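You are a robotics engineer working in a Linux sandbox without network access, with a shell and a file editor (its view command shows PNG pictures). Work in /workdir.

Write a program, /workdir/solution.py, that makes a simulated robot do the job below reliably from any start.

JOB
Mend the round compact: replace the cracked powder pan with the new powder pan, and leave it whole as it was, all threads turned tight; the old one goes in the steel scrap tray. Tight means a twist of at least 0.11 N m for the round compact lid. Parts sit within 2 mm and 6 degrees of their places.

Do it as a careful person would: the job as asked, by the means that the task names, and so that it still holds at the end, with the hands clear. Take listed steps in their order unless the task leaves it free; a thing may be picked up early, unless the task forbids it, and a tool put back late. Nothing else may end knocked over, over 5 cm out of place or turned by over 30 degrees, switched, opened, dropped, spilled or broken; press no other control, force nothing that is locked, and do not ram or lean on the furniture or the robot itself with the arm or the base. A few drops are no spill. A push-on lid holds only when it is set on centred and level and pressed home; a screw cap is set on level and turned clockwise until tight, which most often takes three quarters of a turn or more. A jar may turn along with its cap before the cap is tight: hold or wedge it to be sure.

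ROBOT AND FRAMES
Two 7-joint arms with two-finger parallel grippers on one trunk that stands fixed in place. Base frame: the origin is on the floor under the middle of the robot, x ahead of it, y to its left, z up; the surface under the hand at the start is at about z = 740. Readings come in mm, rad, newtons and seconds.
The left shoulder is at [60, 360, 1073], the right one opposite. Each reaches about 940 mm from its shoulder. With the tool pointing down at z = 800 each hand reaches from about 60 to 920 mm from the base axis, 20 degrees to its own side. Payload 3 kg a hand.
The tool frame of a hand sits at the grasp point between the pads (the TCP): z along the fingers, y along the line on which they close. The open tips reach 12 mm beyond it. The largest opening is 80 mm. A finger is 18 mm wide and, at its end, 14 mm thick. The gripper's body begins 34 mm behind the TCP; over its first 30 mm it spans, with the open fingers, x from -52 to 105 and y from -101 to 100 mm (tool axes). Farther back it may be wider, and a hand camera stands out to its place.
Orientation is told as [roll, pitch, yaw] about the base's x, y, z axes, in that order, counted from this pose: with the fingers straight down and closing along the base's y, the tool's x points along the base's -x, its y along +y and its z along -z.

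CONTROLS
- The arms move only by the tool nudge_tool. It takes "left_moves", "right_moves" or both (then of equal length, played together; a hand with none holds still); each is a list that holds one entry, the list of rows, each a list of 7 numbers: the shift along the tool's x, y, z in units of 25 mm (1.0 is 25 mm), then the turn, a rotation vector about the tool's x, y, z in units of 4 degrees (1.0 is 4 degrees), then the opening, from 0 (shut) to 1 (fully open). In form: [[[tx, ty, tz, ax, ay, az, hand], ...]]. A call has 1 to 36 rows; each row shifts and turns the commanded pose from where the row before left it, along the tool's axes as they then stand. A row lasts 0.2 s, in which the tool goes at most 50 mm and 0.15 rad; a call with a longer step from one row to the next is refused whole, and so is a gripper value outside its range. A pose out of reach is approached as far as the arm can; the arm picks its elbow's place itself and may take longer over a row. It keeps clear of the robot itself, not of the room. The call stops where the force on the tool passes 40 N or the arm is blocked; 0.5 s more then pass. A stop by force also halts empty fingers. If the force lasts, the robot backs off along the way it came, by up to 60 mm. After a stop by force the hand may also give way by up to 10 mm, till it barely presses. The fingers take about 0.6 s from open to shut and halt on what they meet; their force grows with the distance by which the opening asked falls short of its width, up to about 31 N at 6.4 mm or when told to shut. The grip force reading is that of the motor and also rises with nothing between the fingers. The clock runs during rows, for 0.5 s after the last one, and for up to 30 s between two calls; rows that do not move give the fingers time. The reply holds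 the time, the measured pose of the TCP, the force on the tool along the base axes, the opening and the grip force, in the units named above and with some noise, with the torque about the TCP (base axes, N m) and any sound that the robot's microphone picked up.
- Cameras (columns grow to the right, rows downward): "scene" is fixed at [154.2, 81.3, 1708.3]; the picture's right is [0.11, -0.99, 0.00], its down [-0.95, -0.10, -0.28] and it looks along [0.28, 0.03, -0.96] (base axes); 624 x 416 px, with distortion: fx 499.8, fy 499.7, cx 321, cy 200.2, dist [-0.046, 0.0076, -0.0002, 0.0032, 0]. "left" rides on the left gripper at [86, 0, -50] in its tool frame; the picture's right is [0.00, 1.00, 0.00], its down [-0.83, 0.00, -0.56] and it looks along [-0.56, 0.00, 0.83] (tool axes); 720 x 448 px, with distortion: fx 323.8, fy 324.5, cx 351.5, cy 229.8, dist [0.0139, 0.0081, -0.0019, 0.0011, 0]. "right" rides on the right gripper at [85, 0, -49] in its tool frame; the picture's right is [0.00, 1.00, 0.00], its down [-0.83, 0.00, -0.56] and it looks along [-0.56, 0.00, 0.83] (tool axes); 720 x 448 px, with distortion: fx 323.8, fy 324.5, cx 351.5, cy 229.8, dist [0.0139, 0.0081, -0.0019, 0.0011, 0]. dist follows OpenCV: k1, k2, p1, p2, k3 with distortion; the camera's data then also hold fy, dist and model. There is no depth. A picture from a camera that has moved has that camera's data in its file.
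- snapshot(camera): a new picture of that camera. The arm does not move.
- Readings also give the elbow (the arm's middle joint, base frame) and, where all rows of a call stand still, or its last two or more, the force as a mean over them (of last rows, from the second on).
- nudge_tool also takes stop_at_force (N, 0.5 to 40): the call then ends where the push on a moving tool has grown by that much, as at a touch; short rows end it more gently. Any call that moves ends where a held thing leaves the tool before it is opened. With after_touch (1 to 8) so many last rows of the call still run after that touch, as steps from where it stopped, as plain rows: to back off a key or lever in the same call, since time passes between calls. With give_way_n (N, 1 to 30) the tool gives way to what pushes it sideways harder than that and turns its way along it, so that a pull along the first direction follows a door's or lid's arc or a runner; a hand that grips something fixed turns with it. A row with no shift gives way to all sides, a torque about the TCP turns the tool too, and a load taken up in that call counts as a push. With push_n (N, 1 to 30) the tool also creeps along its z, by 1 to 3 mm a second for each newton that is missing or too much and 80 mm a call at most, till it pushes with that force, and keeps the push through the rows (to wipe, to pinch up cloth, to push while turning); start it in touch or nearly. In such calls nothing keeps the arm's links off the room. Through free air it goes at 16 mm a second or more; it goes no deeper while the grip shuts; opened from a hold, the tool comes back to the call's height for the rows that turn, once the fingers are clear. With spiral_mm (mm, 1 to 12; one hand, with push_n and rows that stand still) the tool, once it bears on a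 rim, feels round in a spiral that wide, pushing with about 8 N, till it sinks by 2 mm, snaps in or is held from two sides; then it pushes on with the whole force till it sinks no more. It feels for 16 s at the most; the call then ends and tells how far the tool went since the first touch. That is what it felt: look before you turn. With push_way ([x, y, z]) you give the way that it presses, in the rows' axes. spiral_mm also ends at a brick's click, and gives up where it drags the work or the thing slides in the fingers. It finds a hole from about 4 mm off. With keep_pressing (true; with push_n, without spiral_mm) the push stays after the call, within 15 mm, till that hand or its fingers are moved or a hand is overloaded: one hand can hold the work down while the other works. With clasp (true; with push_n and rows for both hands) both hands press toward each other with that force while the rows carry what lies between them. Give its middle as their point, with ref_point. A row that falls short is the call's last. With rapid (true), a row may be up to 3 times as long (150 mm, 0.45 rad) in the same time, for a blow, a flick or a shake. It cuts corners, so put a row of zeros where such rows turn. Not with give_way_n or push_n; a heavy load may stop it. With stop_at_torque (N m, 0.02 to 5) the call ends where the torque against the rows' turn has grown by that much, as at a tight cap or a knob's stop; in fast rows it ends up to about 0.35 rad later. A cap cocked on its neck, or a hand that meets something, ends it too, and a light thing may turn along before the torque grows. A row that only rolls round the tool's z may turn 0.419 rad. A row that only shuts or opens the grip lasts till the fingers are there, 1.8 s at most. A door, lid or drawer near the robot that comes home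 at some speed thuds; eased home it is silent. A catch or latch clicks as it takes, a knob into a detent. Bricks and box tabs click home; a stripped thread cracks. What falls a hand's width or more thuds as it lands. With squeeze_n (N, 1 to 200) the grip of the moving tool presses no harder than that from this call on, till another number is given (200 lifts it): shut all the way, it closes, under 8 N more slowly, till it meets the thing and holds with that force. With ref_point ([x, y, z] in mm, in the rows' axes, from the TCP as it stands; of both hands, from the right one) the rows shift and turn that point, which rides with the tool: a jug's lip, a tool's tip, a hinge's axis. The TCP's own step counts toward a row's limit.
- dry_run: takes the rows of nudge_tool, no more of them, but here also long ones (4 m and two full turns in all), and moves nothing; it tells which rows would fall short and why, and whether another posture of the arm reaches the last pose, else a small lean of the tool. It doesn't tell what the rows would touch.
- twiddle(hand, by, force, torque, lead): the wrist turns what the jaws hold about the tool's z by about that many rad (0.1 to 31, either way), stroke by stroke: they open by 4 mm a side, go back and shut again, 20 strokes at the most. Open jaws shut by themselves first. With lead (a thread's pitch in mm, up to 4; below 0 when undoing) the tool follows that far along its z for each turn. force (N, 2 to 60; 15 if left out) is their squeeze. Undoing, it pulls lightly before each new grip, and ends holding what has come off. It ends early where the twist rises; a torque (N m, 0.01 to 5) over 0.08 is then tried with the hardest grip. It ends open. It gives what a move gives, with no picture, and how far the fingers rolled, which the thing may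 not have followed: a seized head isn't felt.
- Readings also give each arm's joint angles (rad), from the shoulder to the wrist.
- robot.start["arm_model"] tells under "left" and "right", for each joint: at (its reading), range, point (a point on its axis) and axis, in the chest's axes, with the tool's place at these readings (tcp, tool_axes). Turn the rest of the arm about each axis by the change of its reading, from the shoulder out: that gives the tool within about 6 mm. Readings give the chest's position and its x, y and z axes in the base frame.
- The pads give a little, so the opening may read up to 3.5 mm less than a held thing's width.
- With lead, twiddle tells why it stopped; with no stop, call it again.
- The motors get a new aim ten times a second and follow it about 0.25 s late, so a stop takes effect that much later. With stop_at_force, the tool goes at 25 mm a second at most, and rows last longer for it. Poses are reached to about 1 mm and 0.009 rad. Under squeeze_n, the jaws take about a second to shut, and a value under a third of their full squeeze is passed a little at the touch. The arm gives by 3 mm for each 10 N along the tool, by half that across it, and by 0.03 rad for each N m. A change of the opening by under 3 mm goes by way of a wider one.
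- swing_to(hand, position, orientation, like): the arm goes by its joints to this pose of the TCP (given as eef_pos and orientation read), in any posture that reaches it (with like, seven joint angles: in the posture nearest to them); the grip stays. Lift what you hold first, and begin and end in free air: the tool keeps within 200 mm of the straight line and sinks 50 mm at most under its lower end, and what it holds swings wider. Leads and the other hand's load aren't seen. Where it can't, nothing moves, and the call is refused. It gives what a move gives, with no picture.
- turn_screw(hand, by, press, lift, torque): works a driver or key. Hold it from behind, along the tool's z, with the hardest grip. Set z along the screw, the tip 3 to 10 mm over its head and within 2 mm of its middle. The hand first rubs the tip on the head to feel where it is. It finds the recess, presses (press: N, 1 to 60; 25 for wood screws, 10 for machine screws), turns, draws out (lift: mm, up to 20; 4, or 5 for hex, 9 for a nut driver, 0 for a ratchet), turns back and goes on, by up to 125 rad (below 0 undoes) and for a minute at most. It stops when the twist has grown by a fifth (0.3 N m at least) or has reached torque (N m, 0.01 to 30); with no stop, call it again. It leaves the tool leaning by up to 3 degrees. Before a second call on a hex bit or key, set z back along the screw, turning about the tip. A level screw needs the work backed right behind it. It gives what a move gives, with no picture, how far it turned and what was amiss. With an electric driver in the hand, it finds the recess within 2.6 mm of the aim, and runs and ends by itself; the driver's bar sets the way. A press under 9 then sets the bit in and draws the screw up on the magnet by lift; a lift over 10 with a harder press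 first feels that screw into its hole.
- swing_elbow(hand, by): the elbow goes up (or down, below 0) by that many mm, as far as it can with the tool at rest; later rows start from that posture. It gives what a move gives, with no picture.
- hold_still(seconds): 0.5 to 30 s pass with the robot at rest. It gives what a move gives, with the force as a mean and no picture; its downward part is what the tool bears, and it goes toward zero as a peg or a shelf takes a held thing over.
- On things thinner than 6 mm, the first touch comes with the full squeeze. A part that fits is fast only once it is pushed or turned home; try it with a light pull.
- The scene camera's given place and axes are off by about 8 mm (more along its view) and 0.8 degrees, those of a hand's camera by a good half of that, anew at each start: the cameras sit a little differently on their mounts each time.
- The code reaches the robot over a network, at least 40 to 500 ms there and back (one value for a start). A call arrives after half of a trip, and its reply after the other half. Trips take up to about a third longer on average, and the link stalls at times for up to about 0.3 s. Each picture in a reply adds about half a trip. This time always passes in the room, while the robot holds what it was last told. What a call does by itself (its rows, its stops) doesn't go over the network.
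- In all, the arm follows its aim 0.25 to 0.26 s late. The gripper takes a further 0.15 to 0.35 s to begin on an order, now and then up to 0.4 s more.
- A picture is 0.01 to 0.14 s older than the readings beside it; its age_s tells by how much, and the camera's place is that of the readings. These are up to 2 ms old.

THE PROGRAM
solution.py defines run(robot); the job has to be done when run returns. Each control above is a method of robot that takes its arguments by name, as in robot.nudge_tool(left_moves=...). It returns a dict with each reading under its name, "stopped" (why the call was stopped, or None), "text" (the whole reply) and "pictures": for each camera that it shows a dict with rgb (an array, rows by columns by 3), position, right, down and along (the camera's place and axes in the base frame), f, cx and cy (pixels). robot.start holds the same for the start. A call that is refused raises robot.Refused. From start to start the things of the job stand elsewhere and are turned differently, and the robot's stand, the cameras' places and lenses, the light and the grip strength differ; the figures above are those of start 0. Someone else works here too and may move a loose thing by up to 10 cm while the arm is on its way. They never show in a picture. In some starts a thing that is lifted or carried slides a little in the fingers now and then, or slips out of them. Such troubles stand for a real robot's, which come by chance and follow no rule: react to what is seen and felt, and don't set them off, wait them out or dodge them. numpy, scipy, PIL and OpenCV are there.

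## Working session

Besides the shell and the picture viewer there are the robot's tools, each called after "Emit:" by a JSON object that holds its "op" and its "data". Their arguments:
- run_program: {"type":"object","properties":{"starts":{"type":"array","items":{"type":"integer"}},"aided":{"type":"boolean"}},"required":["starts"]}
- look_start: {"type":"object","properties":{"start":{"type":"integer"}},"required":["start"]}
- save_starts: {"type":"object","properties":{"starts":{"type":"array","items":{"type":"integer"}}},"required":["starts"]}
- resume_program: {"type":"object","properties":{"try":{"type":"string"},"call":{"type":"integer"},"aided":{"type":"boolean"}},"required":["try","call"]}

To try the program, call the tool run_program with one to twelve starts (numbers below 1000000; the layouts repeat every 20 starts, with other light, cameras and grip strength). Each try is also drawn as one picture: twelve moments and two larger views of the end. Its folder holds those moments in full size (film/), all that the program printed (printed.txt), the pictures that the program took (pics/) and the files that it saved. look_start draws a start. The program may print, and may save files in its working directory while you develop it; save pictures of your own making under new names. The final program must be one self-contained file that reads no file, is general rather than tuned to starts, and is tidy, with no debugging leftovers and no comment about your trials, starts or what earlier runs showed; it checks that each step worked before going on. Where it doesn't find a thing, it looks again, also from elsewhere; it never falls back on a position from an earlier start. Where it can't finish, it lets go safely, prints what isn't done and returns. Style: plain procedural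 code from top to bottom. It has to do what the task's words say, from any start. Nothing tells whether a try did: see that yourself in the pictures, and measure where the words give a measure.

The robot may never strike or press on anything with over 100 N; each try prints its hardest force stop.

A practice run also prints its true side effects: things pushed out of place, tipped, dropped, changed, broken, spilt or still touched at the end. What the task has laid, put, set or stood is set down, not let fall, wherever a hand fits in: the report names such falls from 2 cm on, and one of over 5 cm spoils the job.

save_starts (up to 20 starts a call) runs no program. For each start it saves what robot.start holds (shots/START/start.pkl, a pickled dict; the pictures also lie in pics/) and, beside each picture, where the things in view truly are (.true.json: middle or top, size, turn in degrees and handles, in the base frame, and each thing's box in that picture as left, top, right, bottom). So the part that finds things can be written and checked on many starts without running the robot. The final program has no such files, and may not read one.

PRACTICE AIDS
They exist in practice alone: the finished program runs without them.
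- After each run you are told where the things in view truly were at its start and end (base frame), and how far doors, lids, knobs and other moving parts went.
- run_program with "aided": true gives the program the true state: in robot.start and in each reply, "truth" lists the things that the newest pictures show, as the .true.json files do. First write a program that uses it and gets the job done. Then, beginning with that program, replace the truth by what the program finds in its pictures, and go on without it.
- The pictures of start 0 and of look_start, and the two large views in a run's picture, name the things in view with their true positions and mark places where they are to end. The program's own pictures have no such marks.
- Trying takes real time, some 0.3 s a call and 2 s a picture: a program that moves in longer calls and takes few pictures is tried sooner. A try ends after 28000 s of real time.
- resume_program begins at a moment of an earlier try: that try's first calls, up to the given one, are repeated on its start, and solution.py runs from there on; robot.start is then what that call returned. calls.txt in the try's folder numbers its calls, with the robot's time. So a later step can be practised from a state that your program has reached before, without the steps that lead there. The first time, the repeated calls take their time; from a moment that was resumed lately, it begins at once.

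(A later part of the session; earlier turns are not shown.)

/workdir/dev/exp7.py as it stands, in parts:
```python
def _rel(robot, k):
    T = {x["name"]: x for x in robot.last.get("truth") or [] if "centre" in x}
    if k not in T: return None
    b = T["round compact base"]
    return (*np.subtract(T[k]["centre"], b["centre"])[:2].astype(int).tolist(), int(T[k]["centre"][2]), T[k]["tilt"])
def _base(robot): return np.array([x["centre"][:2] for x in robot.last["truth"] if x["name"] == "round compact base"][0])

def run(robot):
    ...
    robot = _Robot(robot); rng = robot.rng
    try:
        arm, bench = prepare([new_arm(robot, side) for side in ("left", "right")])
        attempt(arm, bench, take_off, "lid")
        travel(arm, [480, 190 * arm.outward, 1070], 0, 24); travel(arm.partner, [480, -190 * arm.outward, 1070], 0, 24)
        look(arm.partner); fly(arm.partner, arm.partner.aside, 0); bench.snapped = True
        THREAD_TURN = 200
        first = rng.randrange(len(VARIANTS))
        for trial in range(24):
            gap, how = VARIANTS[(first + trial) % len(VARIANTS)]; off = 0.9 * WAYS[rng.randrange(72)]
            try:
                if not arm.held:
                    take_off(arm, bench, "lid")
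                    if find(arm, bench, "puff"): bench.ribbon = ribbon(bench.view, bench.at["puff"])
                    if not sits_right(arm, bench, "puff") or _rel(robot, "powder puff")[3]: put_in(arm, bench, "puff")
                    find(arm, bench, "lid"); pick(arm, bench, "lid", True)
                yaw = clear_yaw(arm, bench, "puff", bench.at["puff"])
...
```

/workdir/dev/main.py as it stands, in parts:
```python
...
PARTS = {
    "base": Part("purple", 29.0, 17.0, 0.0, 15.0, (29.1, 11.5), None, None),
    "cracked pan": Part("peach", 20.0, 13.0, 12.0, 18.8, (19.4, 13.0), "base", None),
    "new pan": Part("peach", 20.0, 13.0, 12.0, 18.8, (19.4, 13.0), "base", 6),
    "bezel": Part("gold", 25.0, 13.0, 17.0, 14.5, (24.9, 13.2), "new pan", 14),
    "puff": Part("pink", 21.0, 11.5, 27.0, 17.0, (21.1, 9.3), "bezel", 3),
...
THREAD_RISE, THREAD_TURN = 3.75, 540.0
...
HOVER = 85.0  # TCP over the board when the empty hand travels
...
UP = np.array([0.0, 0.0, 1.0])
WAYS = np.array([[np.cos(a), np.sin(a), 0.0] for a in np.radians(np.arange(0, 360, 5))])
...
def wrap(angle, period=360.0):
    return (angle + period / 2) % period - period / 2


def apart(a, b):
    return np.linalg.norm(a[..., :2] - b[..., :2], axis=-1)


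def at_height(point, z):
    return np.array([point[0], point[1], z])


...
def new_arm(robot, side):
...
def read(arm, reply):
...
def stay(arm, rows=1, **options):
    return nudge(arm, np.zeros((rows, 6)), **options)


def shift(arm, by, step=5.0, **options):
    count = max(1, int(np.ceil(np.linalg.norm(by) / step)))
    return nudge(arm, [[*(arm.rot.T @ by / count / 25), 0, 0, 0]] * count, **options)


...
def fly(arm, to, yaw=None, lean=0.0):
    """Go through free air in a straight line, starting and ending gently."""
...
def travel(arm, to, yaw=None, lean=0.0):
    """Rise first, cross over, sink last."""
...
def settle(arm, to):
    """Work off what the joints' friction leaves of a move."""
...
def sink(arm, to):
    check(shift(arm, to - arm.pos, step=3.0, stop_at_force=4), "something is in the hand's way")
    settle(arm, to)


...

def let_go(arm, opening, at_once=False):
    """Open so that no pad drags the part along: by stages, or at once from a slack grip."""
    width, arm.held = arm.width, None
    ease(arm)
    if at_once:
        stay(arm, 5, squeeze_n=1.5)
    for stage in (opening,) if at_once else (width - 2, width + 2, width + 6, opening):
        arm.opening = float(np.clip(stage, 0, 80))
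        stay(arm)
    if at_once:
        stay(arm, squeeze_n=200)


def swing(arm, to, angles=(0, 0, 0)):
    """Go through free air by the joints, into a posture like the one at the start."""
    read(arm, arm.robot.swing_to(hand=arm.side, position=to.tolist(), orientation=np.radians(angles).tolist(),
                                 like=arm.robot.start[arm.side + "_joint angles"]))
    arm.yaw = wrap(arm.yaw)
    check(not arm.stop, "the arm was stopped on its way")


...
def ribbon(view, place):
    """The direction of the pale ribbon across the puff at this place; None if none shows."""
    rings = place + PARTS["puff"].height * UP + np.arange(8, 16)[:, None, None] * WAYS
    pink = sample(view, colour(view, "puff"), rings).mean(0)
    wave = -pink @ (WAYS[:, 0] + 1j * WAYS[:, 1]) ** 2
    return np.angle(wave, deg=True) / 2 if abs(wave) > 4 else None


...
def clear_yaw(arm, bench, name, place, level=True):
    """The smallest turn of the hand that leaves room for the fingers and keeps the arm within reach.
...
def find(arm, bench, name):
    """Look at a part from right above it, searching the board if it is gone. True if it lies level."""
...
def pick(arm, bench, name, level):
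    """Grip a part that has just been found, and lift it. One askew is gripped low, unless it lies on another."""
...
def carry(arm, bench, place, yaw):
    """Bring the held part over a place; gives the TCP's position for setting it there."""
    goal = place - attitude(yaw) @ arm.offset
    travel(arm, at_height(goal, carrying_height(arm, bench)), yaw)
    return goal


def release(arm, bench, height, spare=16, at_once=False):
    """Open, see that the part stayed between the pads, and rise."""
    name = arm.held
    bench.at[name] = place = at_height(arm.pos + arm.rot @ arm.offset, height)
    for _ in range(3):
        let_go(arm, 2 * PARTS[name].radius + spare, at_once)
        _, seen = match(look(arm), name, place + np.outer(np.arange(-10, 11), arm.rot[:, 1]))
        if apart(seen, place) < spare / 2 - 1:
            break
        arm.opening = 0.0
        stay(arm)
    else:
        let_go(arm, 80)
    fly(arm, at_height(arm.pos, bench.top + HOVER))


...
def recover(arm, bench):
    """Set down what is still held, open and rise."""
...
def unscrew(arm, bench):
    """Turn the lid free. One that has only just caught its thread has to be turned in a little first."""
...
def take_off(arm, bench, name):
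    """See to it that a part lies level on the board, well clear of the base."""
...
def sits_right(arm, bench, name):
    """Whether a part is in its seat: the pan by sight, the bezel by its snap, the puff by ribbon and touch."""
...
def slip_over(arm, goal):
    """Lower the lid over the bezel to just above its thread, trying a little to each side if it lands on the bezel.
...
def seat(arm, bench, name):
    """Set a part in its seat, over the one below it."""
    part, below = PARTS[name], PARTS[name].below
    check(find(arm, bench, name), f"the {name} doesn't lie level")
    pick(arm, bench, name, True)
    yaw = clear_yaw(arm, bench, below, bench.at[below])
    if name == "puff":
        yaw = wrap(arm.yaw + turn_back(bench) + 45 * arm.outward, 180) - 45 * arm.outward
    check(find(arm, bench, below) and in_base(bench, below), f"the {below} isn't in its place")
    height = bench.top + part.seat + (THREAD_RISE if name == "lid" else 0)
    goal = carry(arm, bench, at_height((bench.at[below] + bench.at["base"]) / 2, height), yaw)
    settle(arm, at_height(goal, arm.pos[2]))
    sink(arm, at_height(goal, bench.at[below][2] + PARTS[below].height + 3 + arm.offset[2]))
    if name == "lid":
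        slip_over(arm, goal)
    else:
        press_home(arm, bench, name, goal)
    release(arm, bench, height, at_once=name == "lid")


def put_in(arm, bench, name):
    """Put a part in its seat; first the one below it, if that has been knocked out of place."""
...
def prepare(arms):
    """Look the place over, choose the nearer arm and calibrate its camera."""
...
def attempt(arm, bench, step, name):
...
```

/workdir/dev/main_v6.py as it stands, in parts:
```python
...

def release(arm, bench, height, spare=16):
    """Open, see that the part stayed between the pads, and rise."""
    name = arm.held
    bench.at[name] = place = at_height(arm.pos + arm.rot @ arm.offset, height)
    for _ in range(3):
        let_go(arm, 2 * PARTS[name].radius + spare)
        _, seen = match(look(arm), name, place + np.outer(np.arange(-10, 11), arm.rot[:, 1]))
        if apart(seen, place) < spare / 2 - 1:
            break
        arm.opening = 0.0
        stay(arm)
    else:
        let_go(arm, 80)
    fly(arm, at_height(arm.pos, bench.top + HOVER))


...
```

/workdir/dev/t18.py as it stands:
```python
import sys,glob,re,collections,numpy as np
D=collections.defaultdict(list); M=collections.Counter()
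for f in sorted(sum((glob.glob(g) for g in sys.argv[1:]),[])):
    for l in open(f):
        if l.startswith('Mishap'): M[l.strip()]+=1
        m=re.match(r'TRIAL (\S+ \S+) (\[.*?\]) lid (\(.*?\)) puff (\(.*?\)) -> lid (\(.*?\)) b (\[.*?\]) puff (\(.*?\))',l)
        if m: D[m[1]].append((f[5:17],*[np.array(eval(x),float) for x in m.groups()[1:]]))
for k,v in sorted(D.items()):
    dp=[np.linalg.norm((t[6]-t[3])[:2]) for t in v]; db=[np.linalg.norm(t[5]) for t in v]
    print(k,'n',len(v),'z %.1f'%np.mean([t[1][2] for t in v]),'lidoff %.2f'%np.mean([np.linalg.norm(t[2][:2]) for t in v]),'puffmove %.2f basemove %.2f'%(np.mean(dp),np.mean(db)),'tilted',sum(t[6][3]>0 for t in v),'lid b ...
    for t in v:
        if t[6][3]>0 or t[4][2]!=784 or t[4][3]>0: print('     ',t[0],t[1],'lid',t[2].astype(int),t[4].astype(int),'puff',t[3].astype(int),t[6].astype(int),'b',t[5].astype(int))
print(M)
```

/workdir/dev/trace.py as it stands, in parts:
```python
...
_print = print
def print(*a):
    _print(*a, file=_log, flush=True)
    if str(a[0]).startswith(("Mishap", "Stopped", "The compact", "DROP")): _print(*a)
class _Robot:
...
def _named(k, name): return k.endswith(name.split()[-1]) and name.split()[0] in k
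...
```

```bash
cd /workdir && cat > dev/mont.py <<'E'
import sys,glob,cv2,numpy as np,os
run,a,b=sys.argv[1],int(sys.argv[2]),int(sys.argv[3])
fs=[f for f in sorted(glob.glob(f'runs/{run}/pics/*.png')) if a<=int(os.path.basename(f)[:3])<=b]
ims=[]
for f in fs[:20]:
    im=cv2.resize(cv2.imread(f),(400,249),interpolation=cv2.INTER_AREA); cv2.putText(im,os.path.basename(f)[:-4],(3,14),0,0.5,(0,255,255),1); ims.append(im)
while len(ims)%4: ims.append(ims[0]*0)
cv2.imwrite('dev/m.png',np.vstack([np.hstack(ims[i:i+4]) for i in range(0,len(ims),4)]))
print(len(fs))
E
python3 dev/mont.py 051_start2006 283 377; sed -n 280,330p runs/051_start2006/calls.txt | tr '\n' ';'
```

```text
23
280 482.2 s nudge_tool;281 483.1 s nudge_tool;282 483.4 s snapshot;283 484.9 s nudge_tool;284 486.5 s nudge_tool;285 486.8 s snapshot;286 489.6 s nudge_tool;287 489.9 s snapshot;288 492.5 s nudge_tool;289 495.1 s nudge_tool;290 495.3 s snapshot;291 499.6 s nudge_tool;292 501.3 s nudge_tool;293 501.6 s snapshot;294 506.6 s nudge_tool;295 509.7 s nudge_tool;296 510.0 s snapshot;297 514.0 s nudge_tool;298 519.0 s nudge_tool;299 519.2 s snapshot;300 527.0 s nudge_tool;301 530.1 s nudge_tool;302 530.4 s snapshot;303 533.6 s nudge_tool;304 538.5 s nudge_tool;305 538.8 s snapshot;306 546.0 s nudge_tool;307 548.6 s nudge_tool;308 548.9 s snapshot;309 550.7 s nudge_tool;310 553.9 s nudge_tool;311 557.2 s nudge_tool;312 557.5 s snapshot;313 561.6 s nudge_tool;314 564.8 s nudge_tool;315 565.0 s snapshot;316 567.7 s nudge_tool;317 569.4 s nudge_tool;318 569.7 s snapshot;319 574.1 s nudge_tool;320 576.9 s nudge_tool;321 577.1 s snapshot;322 584.2 s nudge_tool;323 584.5 s snapshot;324 591.5 s nudge_tool;325 594.7 s nudge_tool;326 595.0 s snapshot;327 598.1 s nudge_tool;328 603.0 s nudge_tool;329 603.3 s snapshot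;330 610.7 s nudge_tool;
```

View /workdir/dev/m.png

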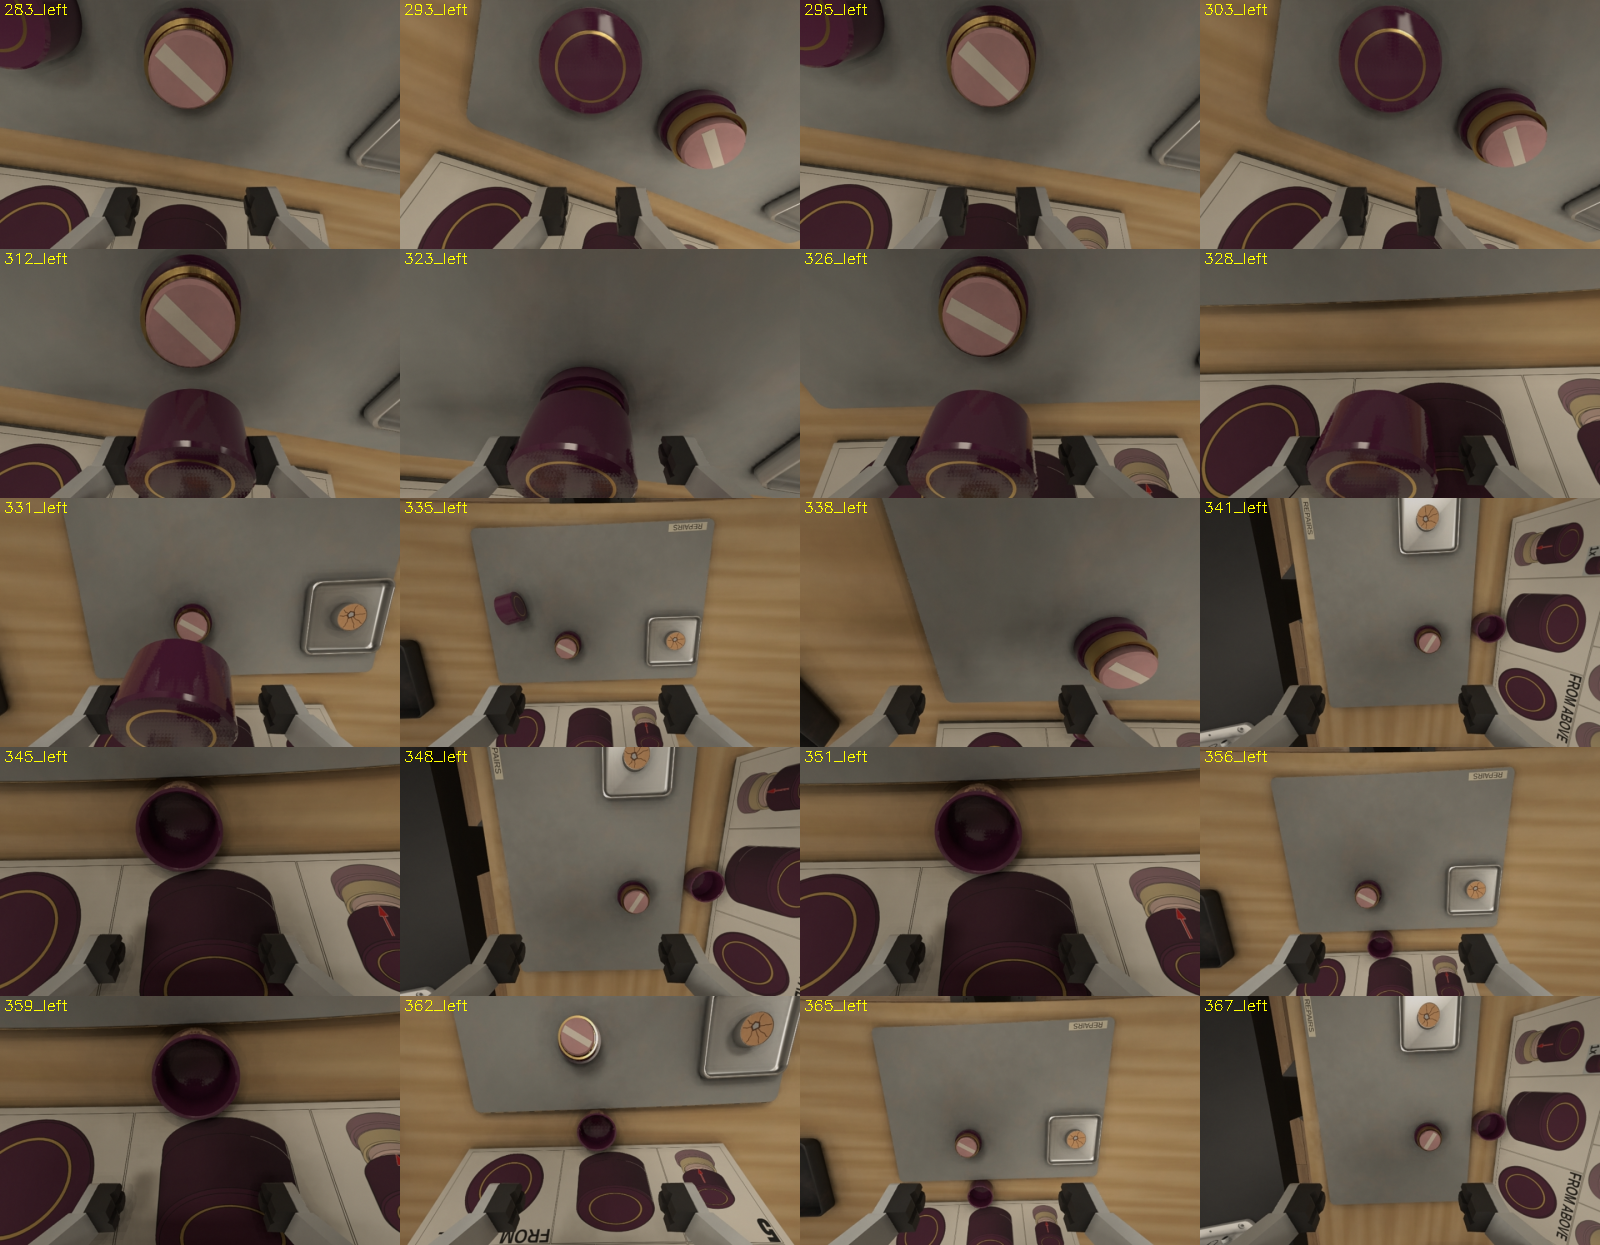

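```bash
cd /workdir && cp solution.py dev/main_v7.py && cat > dev/exp8.py <<'E'


def _t(robot, name): return [x for x in robot.last["truth"] if "centre" in x and _named(x["name"], name)][0]

def run(robot):
    robot = _Robot(robot); rng = robot.rng
    try:
        arm, bench = prepare([new_arm(robot, side) for side in ("left", "right")])
        attempt(arm, bench, take_off, "lid")
        name = "lid"; part = PARTS[name]
        find(arm, bench, name); yaw0 = clear_yaw(arm, bench, name, bench.at[name]); home = bench.at[name].copy()
        arm.opening = 75
        travel(arm, at_height(home, arm.pos[2]), yaw0); sink(arm, home + part.grip * UP)
        for trial in range(70):
            squeeze, how = rng.choice(VARIANTS)
            t = _t(robot, name)
            if t["tilt"]: break
            fly(arm, at_height(t["centre"], bench.top + part.grip), yaw0 + rng.uniform(-15, 15))
            arm.opening = 0.0; stay(arm, squeeze_n=squeeze)
            shift(arm, at_height(home, bench.top + part.grip + 6) - arm.pos)
            width = arm.width; before = np.array(_t(robot, name)["centre"]); rel = wrap(_t(robot, name)["yaw"] - arm.yaw)
            if how == "soft2": stay(arm, 5, squeeze_n=1.5)
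            for stage in (width - 2, width + 2, width + 6, 75) if how == "staged" else (75,):
                arm.opening = stage; stay(arm)
            t = _t(robot, name); d = arm.rot.T @ (t["centre"] - before)
            _print("TRIAL", squeeze, how, width, round(rel), round(d[1]), int(t["centre"][2]), t["tilt"], file=_log, flush=True)
            if t["centre"][2] > 769:
                arm.opening = 0.0; stay(arm, squeeze_n=200); shift(arm, -6 * UP); let_go(arm, 75)
    finally: pickle.dump(_rec, open("rec.pkl", "wb"))
VARIANTS = [(200, "soft2"), (200, "staged"), (200, "direct"), (12, "soft2"), (12, "direct"), (6, "direct")]
E
cat dev/main.py dev/trace.py dev/exp8.py > solution.py; python3 -m py_compile solution.py; python3 dev/t18.py 'runs/04[89]_*/trace.txt' | grep -v "^  " ; grep -h TRIAL runs/04[89]_*/trace.txt | grep soft2\  | grep -o " b \[.*\] puff" | sort | uniq -c
```

```text
6 soft2 n 32 z 5.8 lidoff 1.00 puffmove 0.42 basemove 1.32 tilted 0 lid bad 0
6 soft200 n 32 z 5.9 lidoff 1.14 puffmove 0.36 basemove 0.98 tilted 0 lid bad 1
6 staged n 50 z 5.8 lidoff 0.97 puffmove 0.52 basemove 0.39 tilted 4 lid bad 0
6 step n 32 z 5.9 lidoff 1.00 puffmove 0.46 basemove 1.05 tilted 0 lid bad 3
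8.5 staged n 50 z 8.3 lidoff 1.13 puffmove 0.53 basemove 0.43 tilted 1 lid bad 0
Counter()
      1  b [-1, -7] puff
      2  b [-1, 0] puff
      1  b [-1, 6] puff
      1  b [0, -1] puff
      2  b [0, -7] puff
     22  b [0, 0] puff
      1  b [0, 5] puff
      1  b [1, -6] puff
      1  b [1, 0] puff
```

Emit:
{"op": "run_program", "data": {"starts": [2006,102,112,115,107,119], "aided": true}}

```text
start 2006: the program ran to its end; ended at 428 s after 251 calls; force stops 0; side effects: pot lid is still touched; picture: runs/052_start2006/film.png
truly, at the start (base frame, mm): round compact base middle [502.0, -39.0, 760.0], turned -124.0 degrees; new powder pan middle [352.0, 35.0, 758.0], turned -12.0 degrees; round compact lid middle [502.0, -39.0, 780.0], turned -124.0 degrees; scrap tray top [498.0, 179.0, 756.0], turned -88.0 degrees; steel scrap tray middle [498.0, 179.0, 759.0], turned -88.0 degrees; black sock tray middle [585.0, -475.0, 757.0], turned -90.0 degrees; compact leaflet middle [758.0, -24.0, 873.0], turned -89.0 degrees
truly, at the end (base frame, mm): round compact base middle [504.0, -41.0, 760.0], turned -120.0 degrees; new powder pan middle [352.0, 35.0, 758.0], turned -12.0 degrees; powder puff middle [504.0, -41.0, 785.0], turned -120.0 degrees; gold bezel middle [504.0, -41.0, 776.0], turned -120.0 degrees; round compact lid middle [402.0, -57.0, 770.0], turned 113.0 degrees; repairs work board middle [433.0, 12.0, 746.0], turned -88.0 degrees; steel scrap tray middle [498.0, 179.0, 759.0], turned -88.0 degrees; compact leaflet middle [758.0, -24.0, 873.0], turned -89.0 degrees; black sock tray middle [585.0, -475.0, 757.0], turned -90.0 degrees; pink face cloth middle [356.0, -715.0, 761.0]; white guest towel middle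 [546.0, -700.0, 757.0]

start 102: the program ran to its end; ended at 202 s after 114 calls; force stops 0; side effects: pot lid is still touched; picture: runs/052_start102/film.png
truly, at the start (base frame, mm): round compact base middle [531.0, 46.0, 760.0], turned -104.0 degrees; new powder pan middle [444.0, 7.0, 758.0], turned 17.0 degrees; round compact lid middle [531.0, 46.0, 780.0], turned -104.0 degrees; scrap tray top [561.0, 179.0, 756.0], turned -91.0 degrees; steel scrap tray middle [561.0, 179.0, 759.0], turned -91.0 degrees; repairs work board middle [489.0, 15.0, 746.0], turned -91.0 degrees; compact leaflet middle [795.0, 55.0, 873.0], turned -95.0 degrees
truly, at the end (base frame, mm): round compact base middle [534.0, 44.0, 760.0], turned -100.0 degrees; new powder pan middle [444.0, 7.0, 758.0], turned 17.0 degrees; powder puff middle [534.0, 44.0, 785.0], turned -100.0 degrees; gold bezel middle [534.0, 44.0, 776.0], turned -100.0 degrees; round compact lid middle [551.0, -50.0, 771.0], turned 119.0 degrees; scrap tray top [561.0, 178.0, 756.0], turned -91.0 degrees; repairs work board middle [489.0, 14.0, 746.0], turned -91.0 degrees; steel scrap tray middle [561.0, 178.0, 759.0], turned -91.0 degrees; compact leaflet middle [795.0, 55.0, 873.0], turned -95.0 degrees; pink face cloth middle [406.0, -715.0, 761.0]; black sock tray middle [635.0, -475.0, 757.0], turned -90.0 degrees; white guest towel middle [596.0, -700.0, 757.0]

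start 112: the program ran to its end; ended at 625 s after 440 calls; force stops 0; side effects: none; picture: runs/052_start112/film.png
truly, at the start (base frame, mm): round compact base middle [361.0, 5.0, 760.0], turned -53.0 degrees; new powder pan middle [404.0, -149.0, 758.0], turned -136.0 degrees; round compact lid middle [361.0, 5.0, 780.0], turned -53.0 degrees; scrap tray top [501.0, 124.0, 756.0], turned -17.0 degrees; black sock tray middle [635.0, -375.0, 757.0], turned -90.0 degrees; steel scrap tray middle [501.0, 124.0, 759.0], turned -17.0 degrees; compact leaflet middle [829.0, 103.0, 873.0], turned -105.0 degrees; repairs work board middle [478.0, 44.0, 746.0], turned -91.0 degrees
truly, at the end (base frame, mm): round compact base middle [362.0, 4.0, 760.0], turned -49.0 degrees; new powder pan middle [404.0, -149.0, 758.0], turned -136.0 degrees; powder puff middle [362.0, 4.0, 785.0], turned -49.0 degrees; gold bezel middle [362.0, 4.0, 776.0], turned -49.0 degrees; round compact lid middle [446.0, -53.0, 768.0], turned -169.0 degrees; scrap tray top [501.0, 124.0, 756.0], turned -17.0 degrees; repairs work board middle [478.0, 44.0, 746.0], turned -91.0 degrees; steel scrap tray middle [501.0, 124.0, 759.0], turned -17.0 degrees; pink face cloth middle [406.0, -615.0, 761.0]; black sock tray middle [635.0, -375.0, 757.0], turned -90.0 degrees; white guest towel middle [596.0, -600.0, 757.0]; compact leaflet middle [829.0, 103.0, 873.0], turned -105.0 degrees

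start 115: the program ran to its end; ended at 246 s after 150 calls; force stops 0; side effects: pot lid is still touched; picture: runs/052_start115/film.png
truly, at the start (base frame, mm): round compact base middle [474.0, 72.0, 760.0], turned -121.0 degrees; new powder pan middle [482.0, -42.0, 758.0], turned -42.0 degrees; round compact lid middle [474.0, 72.0, 780.0], turned -121.0 degrees; scrap tray top [496.0, 215.0, 756.0], turned -116.0 degrees; steel scrap tray middle [496.0, 215.0, 759.0], turned -116.0 degrees; repairs work board middle [474.0, 131.0, 746.0], turned -89.0 degrees; compact leaflet middle [820.0, 145.0, 873.0], turned -83.0 degrees
truly, at the end (base frame, mm): new powder pan middle [482.0, -42.0, 758.0], turned -42.0 degrees; round compact lid middle [562.0, 17.0, 769.0], turned 99.0 degrees; repairs work board middle [474.0, 131.0, 746.0], turned -89.0 degrees; compact leaflet middle [820.0, 145.0, 873.0], turned -83.0 degrees; pink face cloth middle [406.0, -615.0, 761.0]; black sock tray middle [635.0, -375.0, 757.0], turned -90.0 degrees; white guest towel middle [596.0, -600.0, 757.0]

start 107: the program ran to its end; ended at 638 s after 422 calls; force stops 1, the hardest at 40 N; side effects: none; picture: runs/052_start107/film.png
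truly, at the start (base frame, mm): round compact base middle [437.0, -19.0, 760.0], turned -95.0 degrees; new powder pan middle [416.0, -190.0, 758.0], turned -81.0 degrees; round compact lid middle [437.0, -19.0, 780.0], turned -95.0 degrees; scrap tray top [561.0, -46.0, 756.0], turned -47.0 degrees; repairs work board middle [491.0, -57.0, 746.0], turned -91.0 degrees; steel scrap tray middle [561.0, -46.0, 759.0], turned -47.0 degrees; black sock tray middle [635.0, -475.0, 757.0], turned -90.0 degrees; compact leaflet middle [793.0, -36.0, 873.0], turned -91.0 degrees
truly, at the end (base frame, mm): round compact base middle [438.0, -17.0, 760.0], turned -91.0 degrees; new powder pan middle [416.0, -190.0, 758.0], turned -81.0 degrees; powder puff middle [438.0, -17.0, 785.0], turned -92.0 degrees; gold bezel middle [438.0, -17.0, 776.0], turned -91.0 degrees; round compact lid middle [478.0, 77.0, 768.0], turned 143.0 degrees; scrap tray top [561.0, -46.0, 756.0], turned -47.0 degrees; repairs work board middle [491.0, -57.0, 746.0], turned -91.0 degrees; steel scrap tray middle [561.0, -46.0, 759.0], turned -47.0 degrees; compact leaflet middle [793.0, -36.0, 873.0], turned -91.0 degrees

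start 119: the program ran to its end; ended at 764 s after 423 calls; force stops 0; side effects: none; picture: runs/052_start119/film.png
truly, at the start (base frame, mm): round compact base middle [352.0, -4.0, 760.0], turned -125.0 degrees; new powder pan middle [454.0, -107.0, 758.0], turned 135.0 degrees; round compact lid middle [352.0, -4.0, 780.0], turned -125.0 degrees; scrap tray top [498.0, 58.0, 756.0], turned -161.0 degrees; steel scrap tray middle [498.0, 58.0, 759.0], turned -161.0 degrees; compact leaflet middle [754.0, 16.0, 873.0], turned -96.0 degrees; black sock tray middle [585.0, -475.0, 757.0], turned -90.0 degrees; repairs work board middle [445.0, -10.0, 746.0], turned -90.0 degrees
truly, at the end (base frame, mm): round compact base middle [352.0, -2.0, 760.0], turned -122.0 degrees; new powder pan middle [454.0, -107.0, 758.0], turned 135.0 degrees; powder puff middle [352.0, -2.0, 785.0], turned -122.0 degrees; gold bezel middle [352.0, -2.0, 776.0], turned -122.0 degrees; round compact lid middle [346.0, 100.0, 768.0], turned 82.0 degrees; scrap tray top [498.0, 58.0, 756.0], turned -161.0 degrees; repairs work board middle [445.0, -10.0, 746.0], turned -90.0 degrees; steel scrap tray middle [498.0, 58.0, 759.0], turned -161.0 degrees; compact leaflet middle [754.0, 16.0, 873.0], turned -96.0 degrees
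```

```bash
cd /workdir; cat > dev/t19.py <<'E'
import sys,glob,collections,numpy as np
D=collections.defaultdict(list)
for f in sorted(sum((glob.glob(g) for g in sys.argv[1:]),[])):
    for l in open(f):
        if l.startswith('TRIAL'):
            p=l.split(); D[p[1],p[2]].append((f[14:18].strip('/t'),*map(float,p[3:])))
for k,v in sorted(D.items()):
    bad=[t for t in v if abs(t[3])>=3 or t[5]>0]
    print(k,'n',len(v),'w %.1f'%np.mean([t[1] for t in v]),'dragged',len(bad),[(t[0],t[1],*map(int,t[2:])) for t in bad])
E
python3 dev/t19.py 'runs/052_*/trace.txt'; grep -c TRIAL runs/052_*/trace.txt; grep -B3 -A3 "stopped" runs/052_start107/trace.txt | tail -12 | cut -c1-250
```

```text
('12', 'direct') n 40 w 58.0 dragged 2 [('107', 58.0, 127, 4, 768, 0), ('2006', 58.1, 115, 8, 768, 0)]
('12', 'soft2') n 35 w 58.1 dragged 5 [('102', 57.5, 124, -6, 768, 0), ('112', 58.3, -157, 8, 768, 0), ('112', 58.3, -179, 8, 776, 0), ('119', 58.6, 112, -8, 768, 0), ('2006', 58.4, 110, 9, 775, 1)]
('200', 'direct') n 46 w 57.8 dragged 15 [('102', 58.1, 134, 7, 777, 4), ('107', 57.5, 148, -8, 768, 0), ('112', 57.2, -172, 9, 774, 0), ('112', 57.9, -178, 8, 776, 0), ('112', 57.6, -175, 8, 770, 2), ('112', 57.2, -167, 9, 768, 0), ('112', 56.9, -171, 8, 768, 0), ('115', 57.7, 106, 9, 768, 0), ('115', 57.8, 108, 8, 775, 1), ('119', 57.3, 124, 4, 768, 0), ('119', 57.4, 104, -9, 768, 0), ('2006', 57.2, 102, 9, 768, 0), ('2006', 57.5, 105, 8, 774, 1), ('2006', 57.8, 108, 8, 774, 1), ('2006', 57.5, 107, 8, 776, 4)]
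('200', 'soft2') n 45 w 57.8 dragged 16 [('107', 57.9, 129, -8, 768, 0), ('107', 58.2, 133, -9, 768, 0), ('107', 57.3, 145, -8, 768, 0), ('112', 57.4, -166, 8, 768, 0), ('112', 57.8, 175, 8, 768, 0), ('112', 57.1, -166, 4, 768, 0), ('112', 57.9, -158, 3, 768, 0), ('115', 57.7, 87, 9, 768, 0), ('119', 58.1, 107, -9, 768, 0), ('119', 57.5, 107, -8, 768, 0), ('119', 57.4, 122, -8, 768, 0), ('119', 57.9, 108, -9, 768, 0), ('2006', 57.5, 122, 8, 768, 0), ('2006', 57.0, 100, 8, 768, 0), ('2006', 57.7, 105, 8, 775, 1), ('2006', 57.9, 113, -8, 768, 0)]
('200', 'staged') n 46 w 57.7 dragged 0 []
('6', 'direct') n 45 w 58.0 dragged 5 [('107', 57.8, 147, -8, 768, 0), ('115', 58.3, 109, 7, 775, 1), ('119', 58.2, 116, 9, 768, 0), ('119', 58.3, 116, -8, 768, 0), ('2006', 57.8, 103, 8, 768, 0)]
runs/052_start102/trace.txt:6
runs/052_start107/trace.txt:70
runs/052_start112/trace.txt:70
runs/052_start115/trace.txt:13
runs/052_start119/trace.txt:70
runs/052_start2006/trace.txt:28
   63 take_off>park>set_down>touch>shift 136.1 [476.5, 77.1, 775.9] 0 F [0.8, 0.2, 0.2] T -0.01 w 57.7 26.3 stopped in row 9 (right hand): the force on the tool changed by as much as was asked; the commanded pose now l
   64 take_off>park>set_down>release>let_go>stay 137.4 [476.5, 77.1, 775.9] 0 F [-0.3, 0.0, 0.3] T 0.02 w 57.8 8.8
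   65 take_off>park>set_down>release>let_go>stay 138.9 [476.5, 77.1, 775.9] 0 F [0.3, 1.0, 0.1] T 0.0 w 60.1 0.0
   66 take_off>park>set_down>release>let_go>stay 140.3 [476.5, 77.1, 775.9] 0 F [-0.1, -0.4, -0.3] T -0.02 w 63.9 0.1
--
   175 fly 293.4 [476.7, 76.5, 775.7] -5 F [0.7, 0.7, -0.4] T -0.02 w 75.1 0.1
   176 stay 295.8 [476.7, 76.3, 775.9] -5 F [0.7, 0.5, 0.0] T 0.0 w 57.8 7.6
   177 shift 296.8 [476.8, 76.6, 781.2] -5 F [0.1, -0.3, 0.3] T 0.01 w 57.8 7.8
   178 stay 298.3 [476.8, 76.7, 780.9] -5 F [-0.4, -0.5, 0.2] T -0.02 w 74.5 0.0 stops so far: 1, the hardest at 40 N stopped in row 1 (right hand): the force on the tool passed its limit at 40 N (the readings are from after the
TRIAL 6 direct 57.8 147 -8 768 0
   179 fly 299.6 [477.0, 67.5, 776.4] -2 F [0.6, 0.0, -0.4] T -0.02 w 74.5 0.0 stops so far: 1, the hardest at 40 N
   180 stay 301.4 [477.0, 67.5, 776.5] -2 F [-0.2, 0.3, -0.1] T 0.0 w 57.5 25.8 stops so far: 1, the hardest at 40 N
```

```bash
cd /workdir && python3 - <<'E'
s=open('dev/main.py').read()
old=s[s.index('def let_go('):s.index('def swing(')]
v6=open('dev/main_v6.py').read()
s=s.replace(old,v6[v6.index('def let_go('):v6.index('def swing(')])
s=s.replace('def release(arm, bench, height, spare=16, at_once=False):','def release(arm, bench, height, spare=16):')
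s=s.replace('2 * PARTS[name].radius + spare, at_once)','2 * PARTS[name].radius + spare)')
s=s.replace(', at_once=name == "lid")',')')
s=s.replace('if apart(seen, place) < spare / 2 - 1:','if apart(seen, place) < spare / 3:')
open('dev/main.py','w').write(s)
e=open('dev/exp7.py').read()
a=e.index('        for trial in range(24):')
e=e[:a]+'''        on = False
        for trial in range(24):
            gap, grip = VARIANTS[(first + trial) % len(VARIANTS)]; off = 0.9 * WAYS[rng.randrange(72)]
            PARTS["lid"] = PARTS["lid"]._replace(grip=grip)
            try:
                p = _rel(robot, "powder puff")
                if on and p and p[3] == 0:
                    find(arm, bench, "lid"); unscrew(arm, bench); pick(arm, bench, "lid", True)
                else:
                    take_off(arm, bench, "lid")
                    if find(arm, bench, "puff"): bench.ribbon = ribbon(bench.view, bench.at["puff"])
                    if not sits_right(arm, bench, "puff") or _rel(robot, "powder puff")[3]: put_in(arm, bench, "puff")
                    find(arm, bench, "lid"); pick(arm, bench, "lid", True)
                on = False
                yaw = clear_yaw(arm, bench, "puff", bench.at["puff"])
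                find(arm, bench, "puff")
                height = bench.top + 12 + THREAD_RISE
                centre = carry(arm, bench, at_height((bench.at["puff"] + bench.at["base"]) / 2, height), yaw)
                settle(arm, at_height(centre, arm.pos[2]))
                sink(arm, centre + 25 * UP)
                LID_GAP = gap; slip_over(arm, centre)
                settle(arm, at_height(centre + off, arm.pos[2]))
                pre = ((arm.pos - centre).round(1).tolist(), "lid", _rel(robot, "round compact lid"), "puff", _rel(robot, "powder puff")); b1 = _base(robot)
                let_go(arm, 75)
                _print("TRIAL", gap, grip, *pre, "->", "lid", _rel(robot, "round compact lid"), "b", (_base(robot) - b1).astype(int).tolist(), "puff", _rel(robot, "powder puff"), file=_log, flush=True)
                if _rel(robot, "round compact lid")[2] > 785:
                    arm.opening = 0.0; stay(arm); arm.held = "lid"; release(arm, bench, height)
                else: fly(arm, at_height(arm.pos, bench.top + HOVER)); bench.at["lid"] = at_height(bench.at["base"], height); on = True
            except Mishap as t:
                _print("Mishap", t, file=_log); recover(arm, bench)
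    finally: pickle.dump(_rec, open("rec.pkl", "wb"))
VARIANTS = [(8, 35.3), (10, 33.3), (10, 24)]
'''
open('dev/exp9.py','w').write(e)
E
diff dev/main_v6.py dev/main.py; cat dev/main.py dev/trace.py dev/exp9.py > solution.py; python3 -m py_compile solution.py
```

```text
32c32
< LID_GAP = 4.0  # the lid is let go this far over the start of its thread
---
> LID_GAP = 6.0  # the lid is let go this far over the start of its thread
609c609
<         if apart(seen, place) < spare / 2 - 1:
---
>         if apart(seen, place) < spare / 3:
762,772c762,776
<     arm.heard = ""
<     touch(arm, goal[2] - 6)
<     press(arm, PARTS[name].force)
<     proud, snapped = arm.pos[2] - goal[2], "snap" in arm.heard
<     if name == "bezel":
<         bench.snapped = snapped
<     if proud > 1.5 and not snapped:
<         ease(arm)
<         if name == "bezel":  # it looks much the same upside down
<             turn_over(arm, bench)
<         raise Mishap(f"the {name} stands {proud:.1f} mm too high")
---
>     """Press the held part into its seat, centring it anew if it catches on an edge."""
>     for _ in range(3):
>         arm.heard = ""
>         touch(arm, goal[2] - 6)
>         press(arm, PARTS[name].force)
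>         proud, snapped = arm.pos[2] - goal[2], "snap" in arm.heard
>         if name == "bezel":
>             bench.snapped = snapped
>         if snapped or proud < 1.5:
>             return
>         shift(arm, (GIVE * arm.load + 4) * UP)
>         settle(arm, at_height(goal, arm.pos[2]))
>     if name == "bezel":  # it looks much the same upside down
>         turn_over(arm, bench)
>     raise Mishap(f"the {name} stands {proud:.1f} mm too high")
```

Emit:
{"op": "run_program", "data": {"starts": [100,102,107,112,119,154], "aided": true}}

```text
start 100: the program ran to its end; ended at 2061 s after 1179 calls; force stops 0; side effects: none; picture: runs/053_start100/film.png
truly, at the start (base frame, mm): round compact base middle [388.0, 12.0, 760.0], turned -130.0 degrees; new powder pan middle [397.0, 104.0, 758.0], turned 2.0 degrees; round compact lid middle [388.0, 12.0, 780.0], turned -130.0 degrees; scrap tray top [504.0, 231.0, 756.0], turned -90.0 degrees; steel scrap tray middle [504.0, 231.0, 759.0], turned -90.0 degrees; compact leaflet middle [739.0, 70.0, 873.0], turned -96.0 degrees; repairs work board middle [434.0, 66.0, 746.0], turned -90.0 degrees; black sock tray middle [585.0, -425.0, 757.0], turned -90.0 degrees
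truly, at the end (base frame, mm): round compact base middle [488.0, -106.0, 760.0], turned -70.0 degrees; powder puff middle [487.0, -106.0, 785.0], turned -69.0 degrees; gold bezel middle [488.0, -106.0, 776.0], turned -70.0 degrees; round compact lid middle [488.0, -106.0, 784.0], turned 144.0 degrees; repairs work board middle [435.0, 65.0, 746.0], turned -90.0 degrees; compact leaflet middle [739.0, 70.0, 873.0], turned -96.0 degrees; black sock tray middle [585.0, -425.0, 757.0], turned -90.0 degrees; steel scrap tray middle [505.0, 230.0, 759.0], turned -90.0 degrees; pink face cloth middle [356.0, -665.0, 761.0]; white guest towel middle [546.0, -650.0, 757.0]

start 102: the program ran to its end; ended at 2104 s after 1216 calls; force stops 0; side effects: none; picture: runs/053_start102/film.png
truly, at the start (base frame, mm): round compact base middle [531.0, 46.0, 760.0], turned -104.0 degrees; new powder pan middle [444.0, 7.0, 758.0], turned 17.0 degrees; round compact lid middle [531.0, 46.0, 780.0], turned -104.0 degrees; scrap tray top [561.0, 179.0, 756.0], turned -91.0 degrees; steel scrap tray middle [561.0, 179.0, 759.0], turned -91.0 degrees; repairs work board middle [489.0, 15.0, 746.0], turned -91.0 degrees; compact leaflet middle [795.0, 55.0, 873.0], turned -95.0 degrees
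truly, at the end (base frame, mm): round compact base middle [583.0, 21.0, 760.0], turned -49.0 degrees; new powder pan middle [445.0, 6.0, 758.0], turned 17.0 degrees; powder puff middle [582.0, 20.0, 785.0], turned -48.0 degrees; gold bezel middle [583.0, 21.0, 776.0], turned -49.0 degrees; round compact lid middle [583.0, 21.0, 784.0], turned 161.0 degrees; scrap tray top [562.0, 178.0, 756.0], turned -91.0 degrees; repairs work board middle [490.0, 14.0, 746.0], turned -91.0 degrees; steel scrap tray middle [562.0, 178.0, 759.0], turned -91.0 degrees; compact leaflet middle [795.0, 55.0, 873.0], turned -95.0 degrees; pink face cloth middle [406.0, -715.0, 761.0]; black sock tray middle [635.0, -475.0, 757.0], turned -90.0 degrees; white guest towel middle [596.0, -700.0, 757.0]

start 107: the program ran to its end; ended at 2472 s after 1375 calls; force stops 0; side effects: none; picture: runs/053_start107/film.png
truly, at the start (base frame, mm): round compact base middle [437.0, -19.0, 760.0], turned -95.0 degrees; new powder pan middle [416.0, -190.0, 758.0], turned -81.0 degrees; round compact lid middle [437.0, -19.0, 780.0], turned -95.0 degrees; scrap tray top [561.0, -46.0, 756.0], turned -47.0 degrees; repairs work board middle [491.0, -57.0, 746.0], turned -91.0 degrees; steel scrap tray middle [561.0, -46.0, 759.0], turned -47.0 degrees; black sock tray middle [635.0, -475.0, 757.0], turned -90.0 degrees; compact leaflet middle [793.0, -36.0, 873.0], turned -91.0 degrees
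truly, at the end (base frame, mm): round compact base middle [458.0, 16.0, 760.0], turned -38.0 degrees; new powder pan middle [417.0, -189.0, 758.0], turned -81.0 degrees; powder puff middle [458.0, 16.0, 785.0], turned -39.0 degrees; gold bezel middle [458.0, 16.0, 776.0], turned -38.0 degrees; round compact lid middle [458.0, 16.0, 784.0], turned -51.0 degrees; scrap tray top [562.0, -45.0, 756.0], turned -47.0 degrees; repairs work board middle [492.0, -56.0, 746.0], turned -91.0 degrees; steel scrap tray middle [562.0, -45.0, 759.0], turned -47.0 degrees; compact leaflet middle [793.0, -36.0, 873.0], turned -91.0 degrees

start 112: the program ran to its end; ended at 2014 s after 1264 calls; force stops 0; side effects: none; picture: runs/053_start112/film.png
truly, at the start (base frame, mm): round compact base middle [361.0, 5.0, 760.0], turned -53.0 degrees; new powder pan middle [404.0, -149.0, 758.0], turned -136.0 degrees; round compact lid middle [361.0, 5.0, 780.0], turned -53.0 degrees; scrap tray top [501.0, 124.0, 756.0], turned -17.0 degrees; black sock tray middle [635.0, -375.0, 757.0], turned -90.0 degrees; steel scrap tray middle [501.0, 124.0, 759.0], turned -17.0 degrees; compact leaflet middle [829.0, 103.0, 873.0], turned -105.0 degrees; repairs work board middle [478.0, 44.0, 746.0], turned -91.0 degrees
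truly, at the end (base frame, mm): round compact base middle [404.0, -52.0, 760.0], turned -2.0 degrees; new powder pan middle [405.0, -150.0, 758.0], turned -136.0 degrees; powder puff middle [404.0, -51.0, 785.0], turned -3.0 degrees; gold bezel middle [404.0, -52.0, 776.0], turned -2.0 degrees; round compact lid middle [404.0, -52.0, 784.0], turned -115.0 degrees; scrap tray top [502.0, 123.0, 756.0], turned -17.0 degrees; repairs work board middle [479.0, 43.0, 746.0], turned -91.0 degrees; steel scrap tray middle [502.0, 123.0, 759.0], turned -17.0 degrees; pink face cloth middle [406.0, -615.0, 761.0]; white guest towel middle [596.0, -600.0, 757.0]; black sock tray middle [635.0, -375.0, 757.0], turned -90.0 degrees; compact leaflet middle [829.0, 103.0, 873.0], turned -105.0 degrees

start 119: the program ran to its end; ended at 2659 s after 1157 calls; force stops 0; side effects: none; picture: runs/053_start119/film.png
truly, at the start (base frame, mm): round compact base middle [352.0, -4.0, 760.0], turned -125.0 degrees; new powder pan middle [454.0, -107.0, 758.0], turned 135.0 degrees; round compact lid middle [352.0, -4.0, 780.0], turned -125.0 degrees; scrap tray top [498.0, 58.0, 756.0], turned -161.0 degrees; steel scrap tray middle [498.0, 58.0, 759.0], turned -161.0 degrees; compact leaflet middle [754.0, 16.0, 873.0], turned -96.0 degrees; black sock tray middle [585.0, -475.0, 757.0], turned -90.0 degrees; repairs work board middle [445.0, -10.0, 746.0], turned -90.0 degrees
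truly, at the end (base frame, mm): round compact base middle [372.0, 26.0, 760.0], turned -80.0 degrees; new powder pan middle [454.0, -106.0, 758.0], turned 135.0 degrees; powder puff middle [372.0, 25.0, 785.0], turned -81.0 degrees; gold bezel middle [372.0, 26.0, 776.0], turned -80.0 degrees; round compact lid middle [372.0, 26.0, 784.0], turned -116.0 degrees; scrap tray top [499.0, 59.0, 756.0], turned -161.0 degrees; repairs work board middle [446.0, -9.0, 746.0], turned -90.0 degrees; steel scrap tray middle [499.0, 59.0, 759.0], turned -161.0 degrees; compact leaflet middle [754.0, 16.0, 873.0], turned -96.0 degrees

start 154: the program ran to its end; ended at 2296 s after 1227 calls; force stops 0; side effects: none; picture: runs/053_start154/film.png
truly, at the start (base frame, mm): round compact base middle [577.0, -130.0, 760.0], turned -31.0 degrees; new powder pan middle [473.0, -50.0, 758.0], turned -22.0 degrees; round compact lid middle [577.0, -130.0, 780.0], turned -31.0 degrees; scrap tray top [547.0, 95.0, 756.0], turned -168.0 degrees; compact leaflet middle [857.0, 106.0, 873.0], turned -90.0 degrees; steel scrap tray middle [547.0, 95.0, 759.0], turned -168.0 degrees; repairs work board middle [541.0, 16.0, 746.0], turned -89.0 degrees; black sock tray middle [685.0, -425.0, 757.0], turned -90.0 degrees
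truly, at the end (base frame, mm): round compact base middle [632.0, -108.0, 760.0], turned 20.0 degrees; new powder pan middle [475.0, -49.0, 758.0], turned -22.0 degrees; powder puff middle [632.0, -108.0, 785.0], turned 20.0 degrees; gold bezel middle [632.0, -108.0, 776.0], turned 20.0 degrees; round compact lid middle [632.0, -108.0, 784.0], turned -7.0 degrees; scrap tray top [548.0, 95.0, 756.0], turned -168.0 degrees; repairs work board middle [542.0, 17.0, 746.0], turned -89.0 degrees; steel scrap tray middle [548.0, 95.0, 759.0], turned -168.0 degrees; compact leaflet middle [857.0, 106.0, 873.0], turned -90.0 degrees; black sock tray middle [685.0, -425.0, 757.0], turned -90.0 degrees
```

```bash
cd /workdir; python3 dev/t18.py 'runs/053_*/trace.txt'; for v in "8 35.3" "10 33.3" "10 24"; do echo $v; grep -h "TRIAL $v" runs/053_*/trace.txt | grep -o " b \[.*\] puff" | sort | uniq -c | tr '\n' ';'; echo;  grep -h "TRIAL $v" runs/053_*/trace.txt | sed 's/.*puff//' | sort | uniq -c | tr '\n' ';'; echo; done;  grep -h "pick>stay" runs/053_*/trace.txt | awk '{print int($(NF-1))}' | sort | uniq -c
```

```text
10 24 n 48 z 10.0 lidoff 1.00 puffmove 0.52 basemove 0.74 tilted 0 lid bad 1
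      053_start100 [-0.3 -1.2 10.4] lid [ -1  -1 794   0] [  0  -3 787  13] puff [ -1   0 785   0] [ -1   0 785   0] b [0 3]
10 33.3 n 48 z 10.0 lidoff 0.88 puffmove 0.37 basemove 0.15 tilted 0 lid bad 0
8 35.3 n 48 z 8.0 lidoff 1.05 puffmove 0.40 basemove 0.20 tilted 0 lid bad 0
Counter()
8 35.3
      1  b [-1, 0] puff;      1  b [-1, 1] puff;      2  b [0, -1] puff;     39  b [0, 0] puff;      3  b [0, 1] puff;      2  b [1, 0] puff;
      5  (-1, -1, 785, 0);     12  (-1, 0, 785, 0);      7  (0, -1, 785, 0);     17  (0, 0, 785, 0);      5  (0, 1, 785, 0);      1  (1, -1, 785, 0);      1  (1, 0, 785, 0);
10 33.3
      2  b [-1, 0] puff;      1  b [0, -1] puff;     41  b [0, 0] puff;      1  b [0, 1] puff;      3  b [1, 0] puff;
      8  (-1, -1, 785, 0);     12  (-1, 0, 785, 0);      4  (-1, 1, 785, 0);     12  (0, -1, 785, 0);      6  (0, 0, 785, 0);      6  (0, 1, 785, 0);
10 24
      1  b [-1, 0] puff;      1  b [-1, 3] puff;      2  b [0, -1] puff;      3  b [0, -2] puff;      3  b [0, -3] puff;      1  b [0, -5] puff;     32  b [0, 0] puff;      2  b [0, 1] puff;      2  b [0, 3] puff;      1  b [1, -1] puff;
      6  (-1, -1, 785, 0);     11  (-1, 0, 785, 0);      6  (-1, 1, 785, 0);      7  (0, -1, 785, 0);     11  (0, 0, 785, 0);      5  (0, 1, 785, 0);      2  (1, -1, 785, 0);
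      9 56
    115 57
     28 58
```

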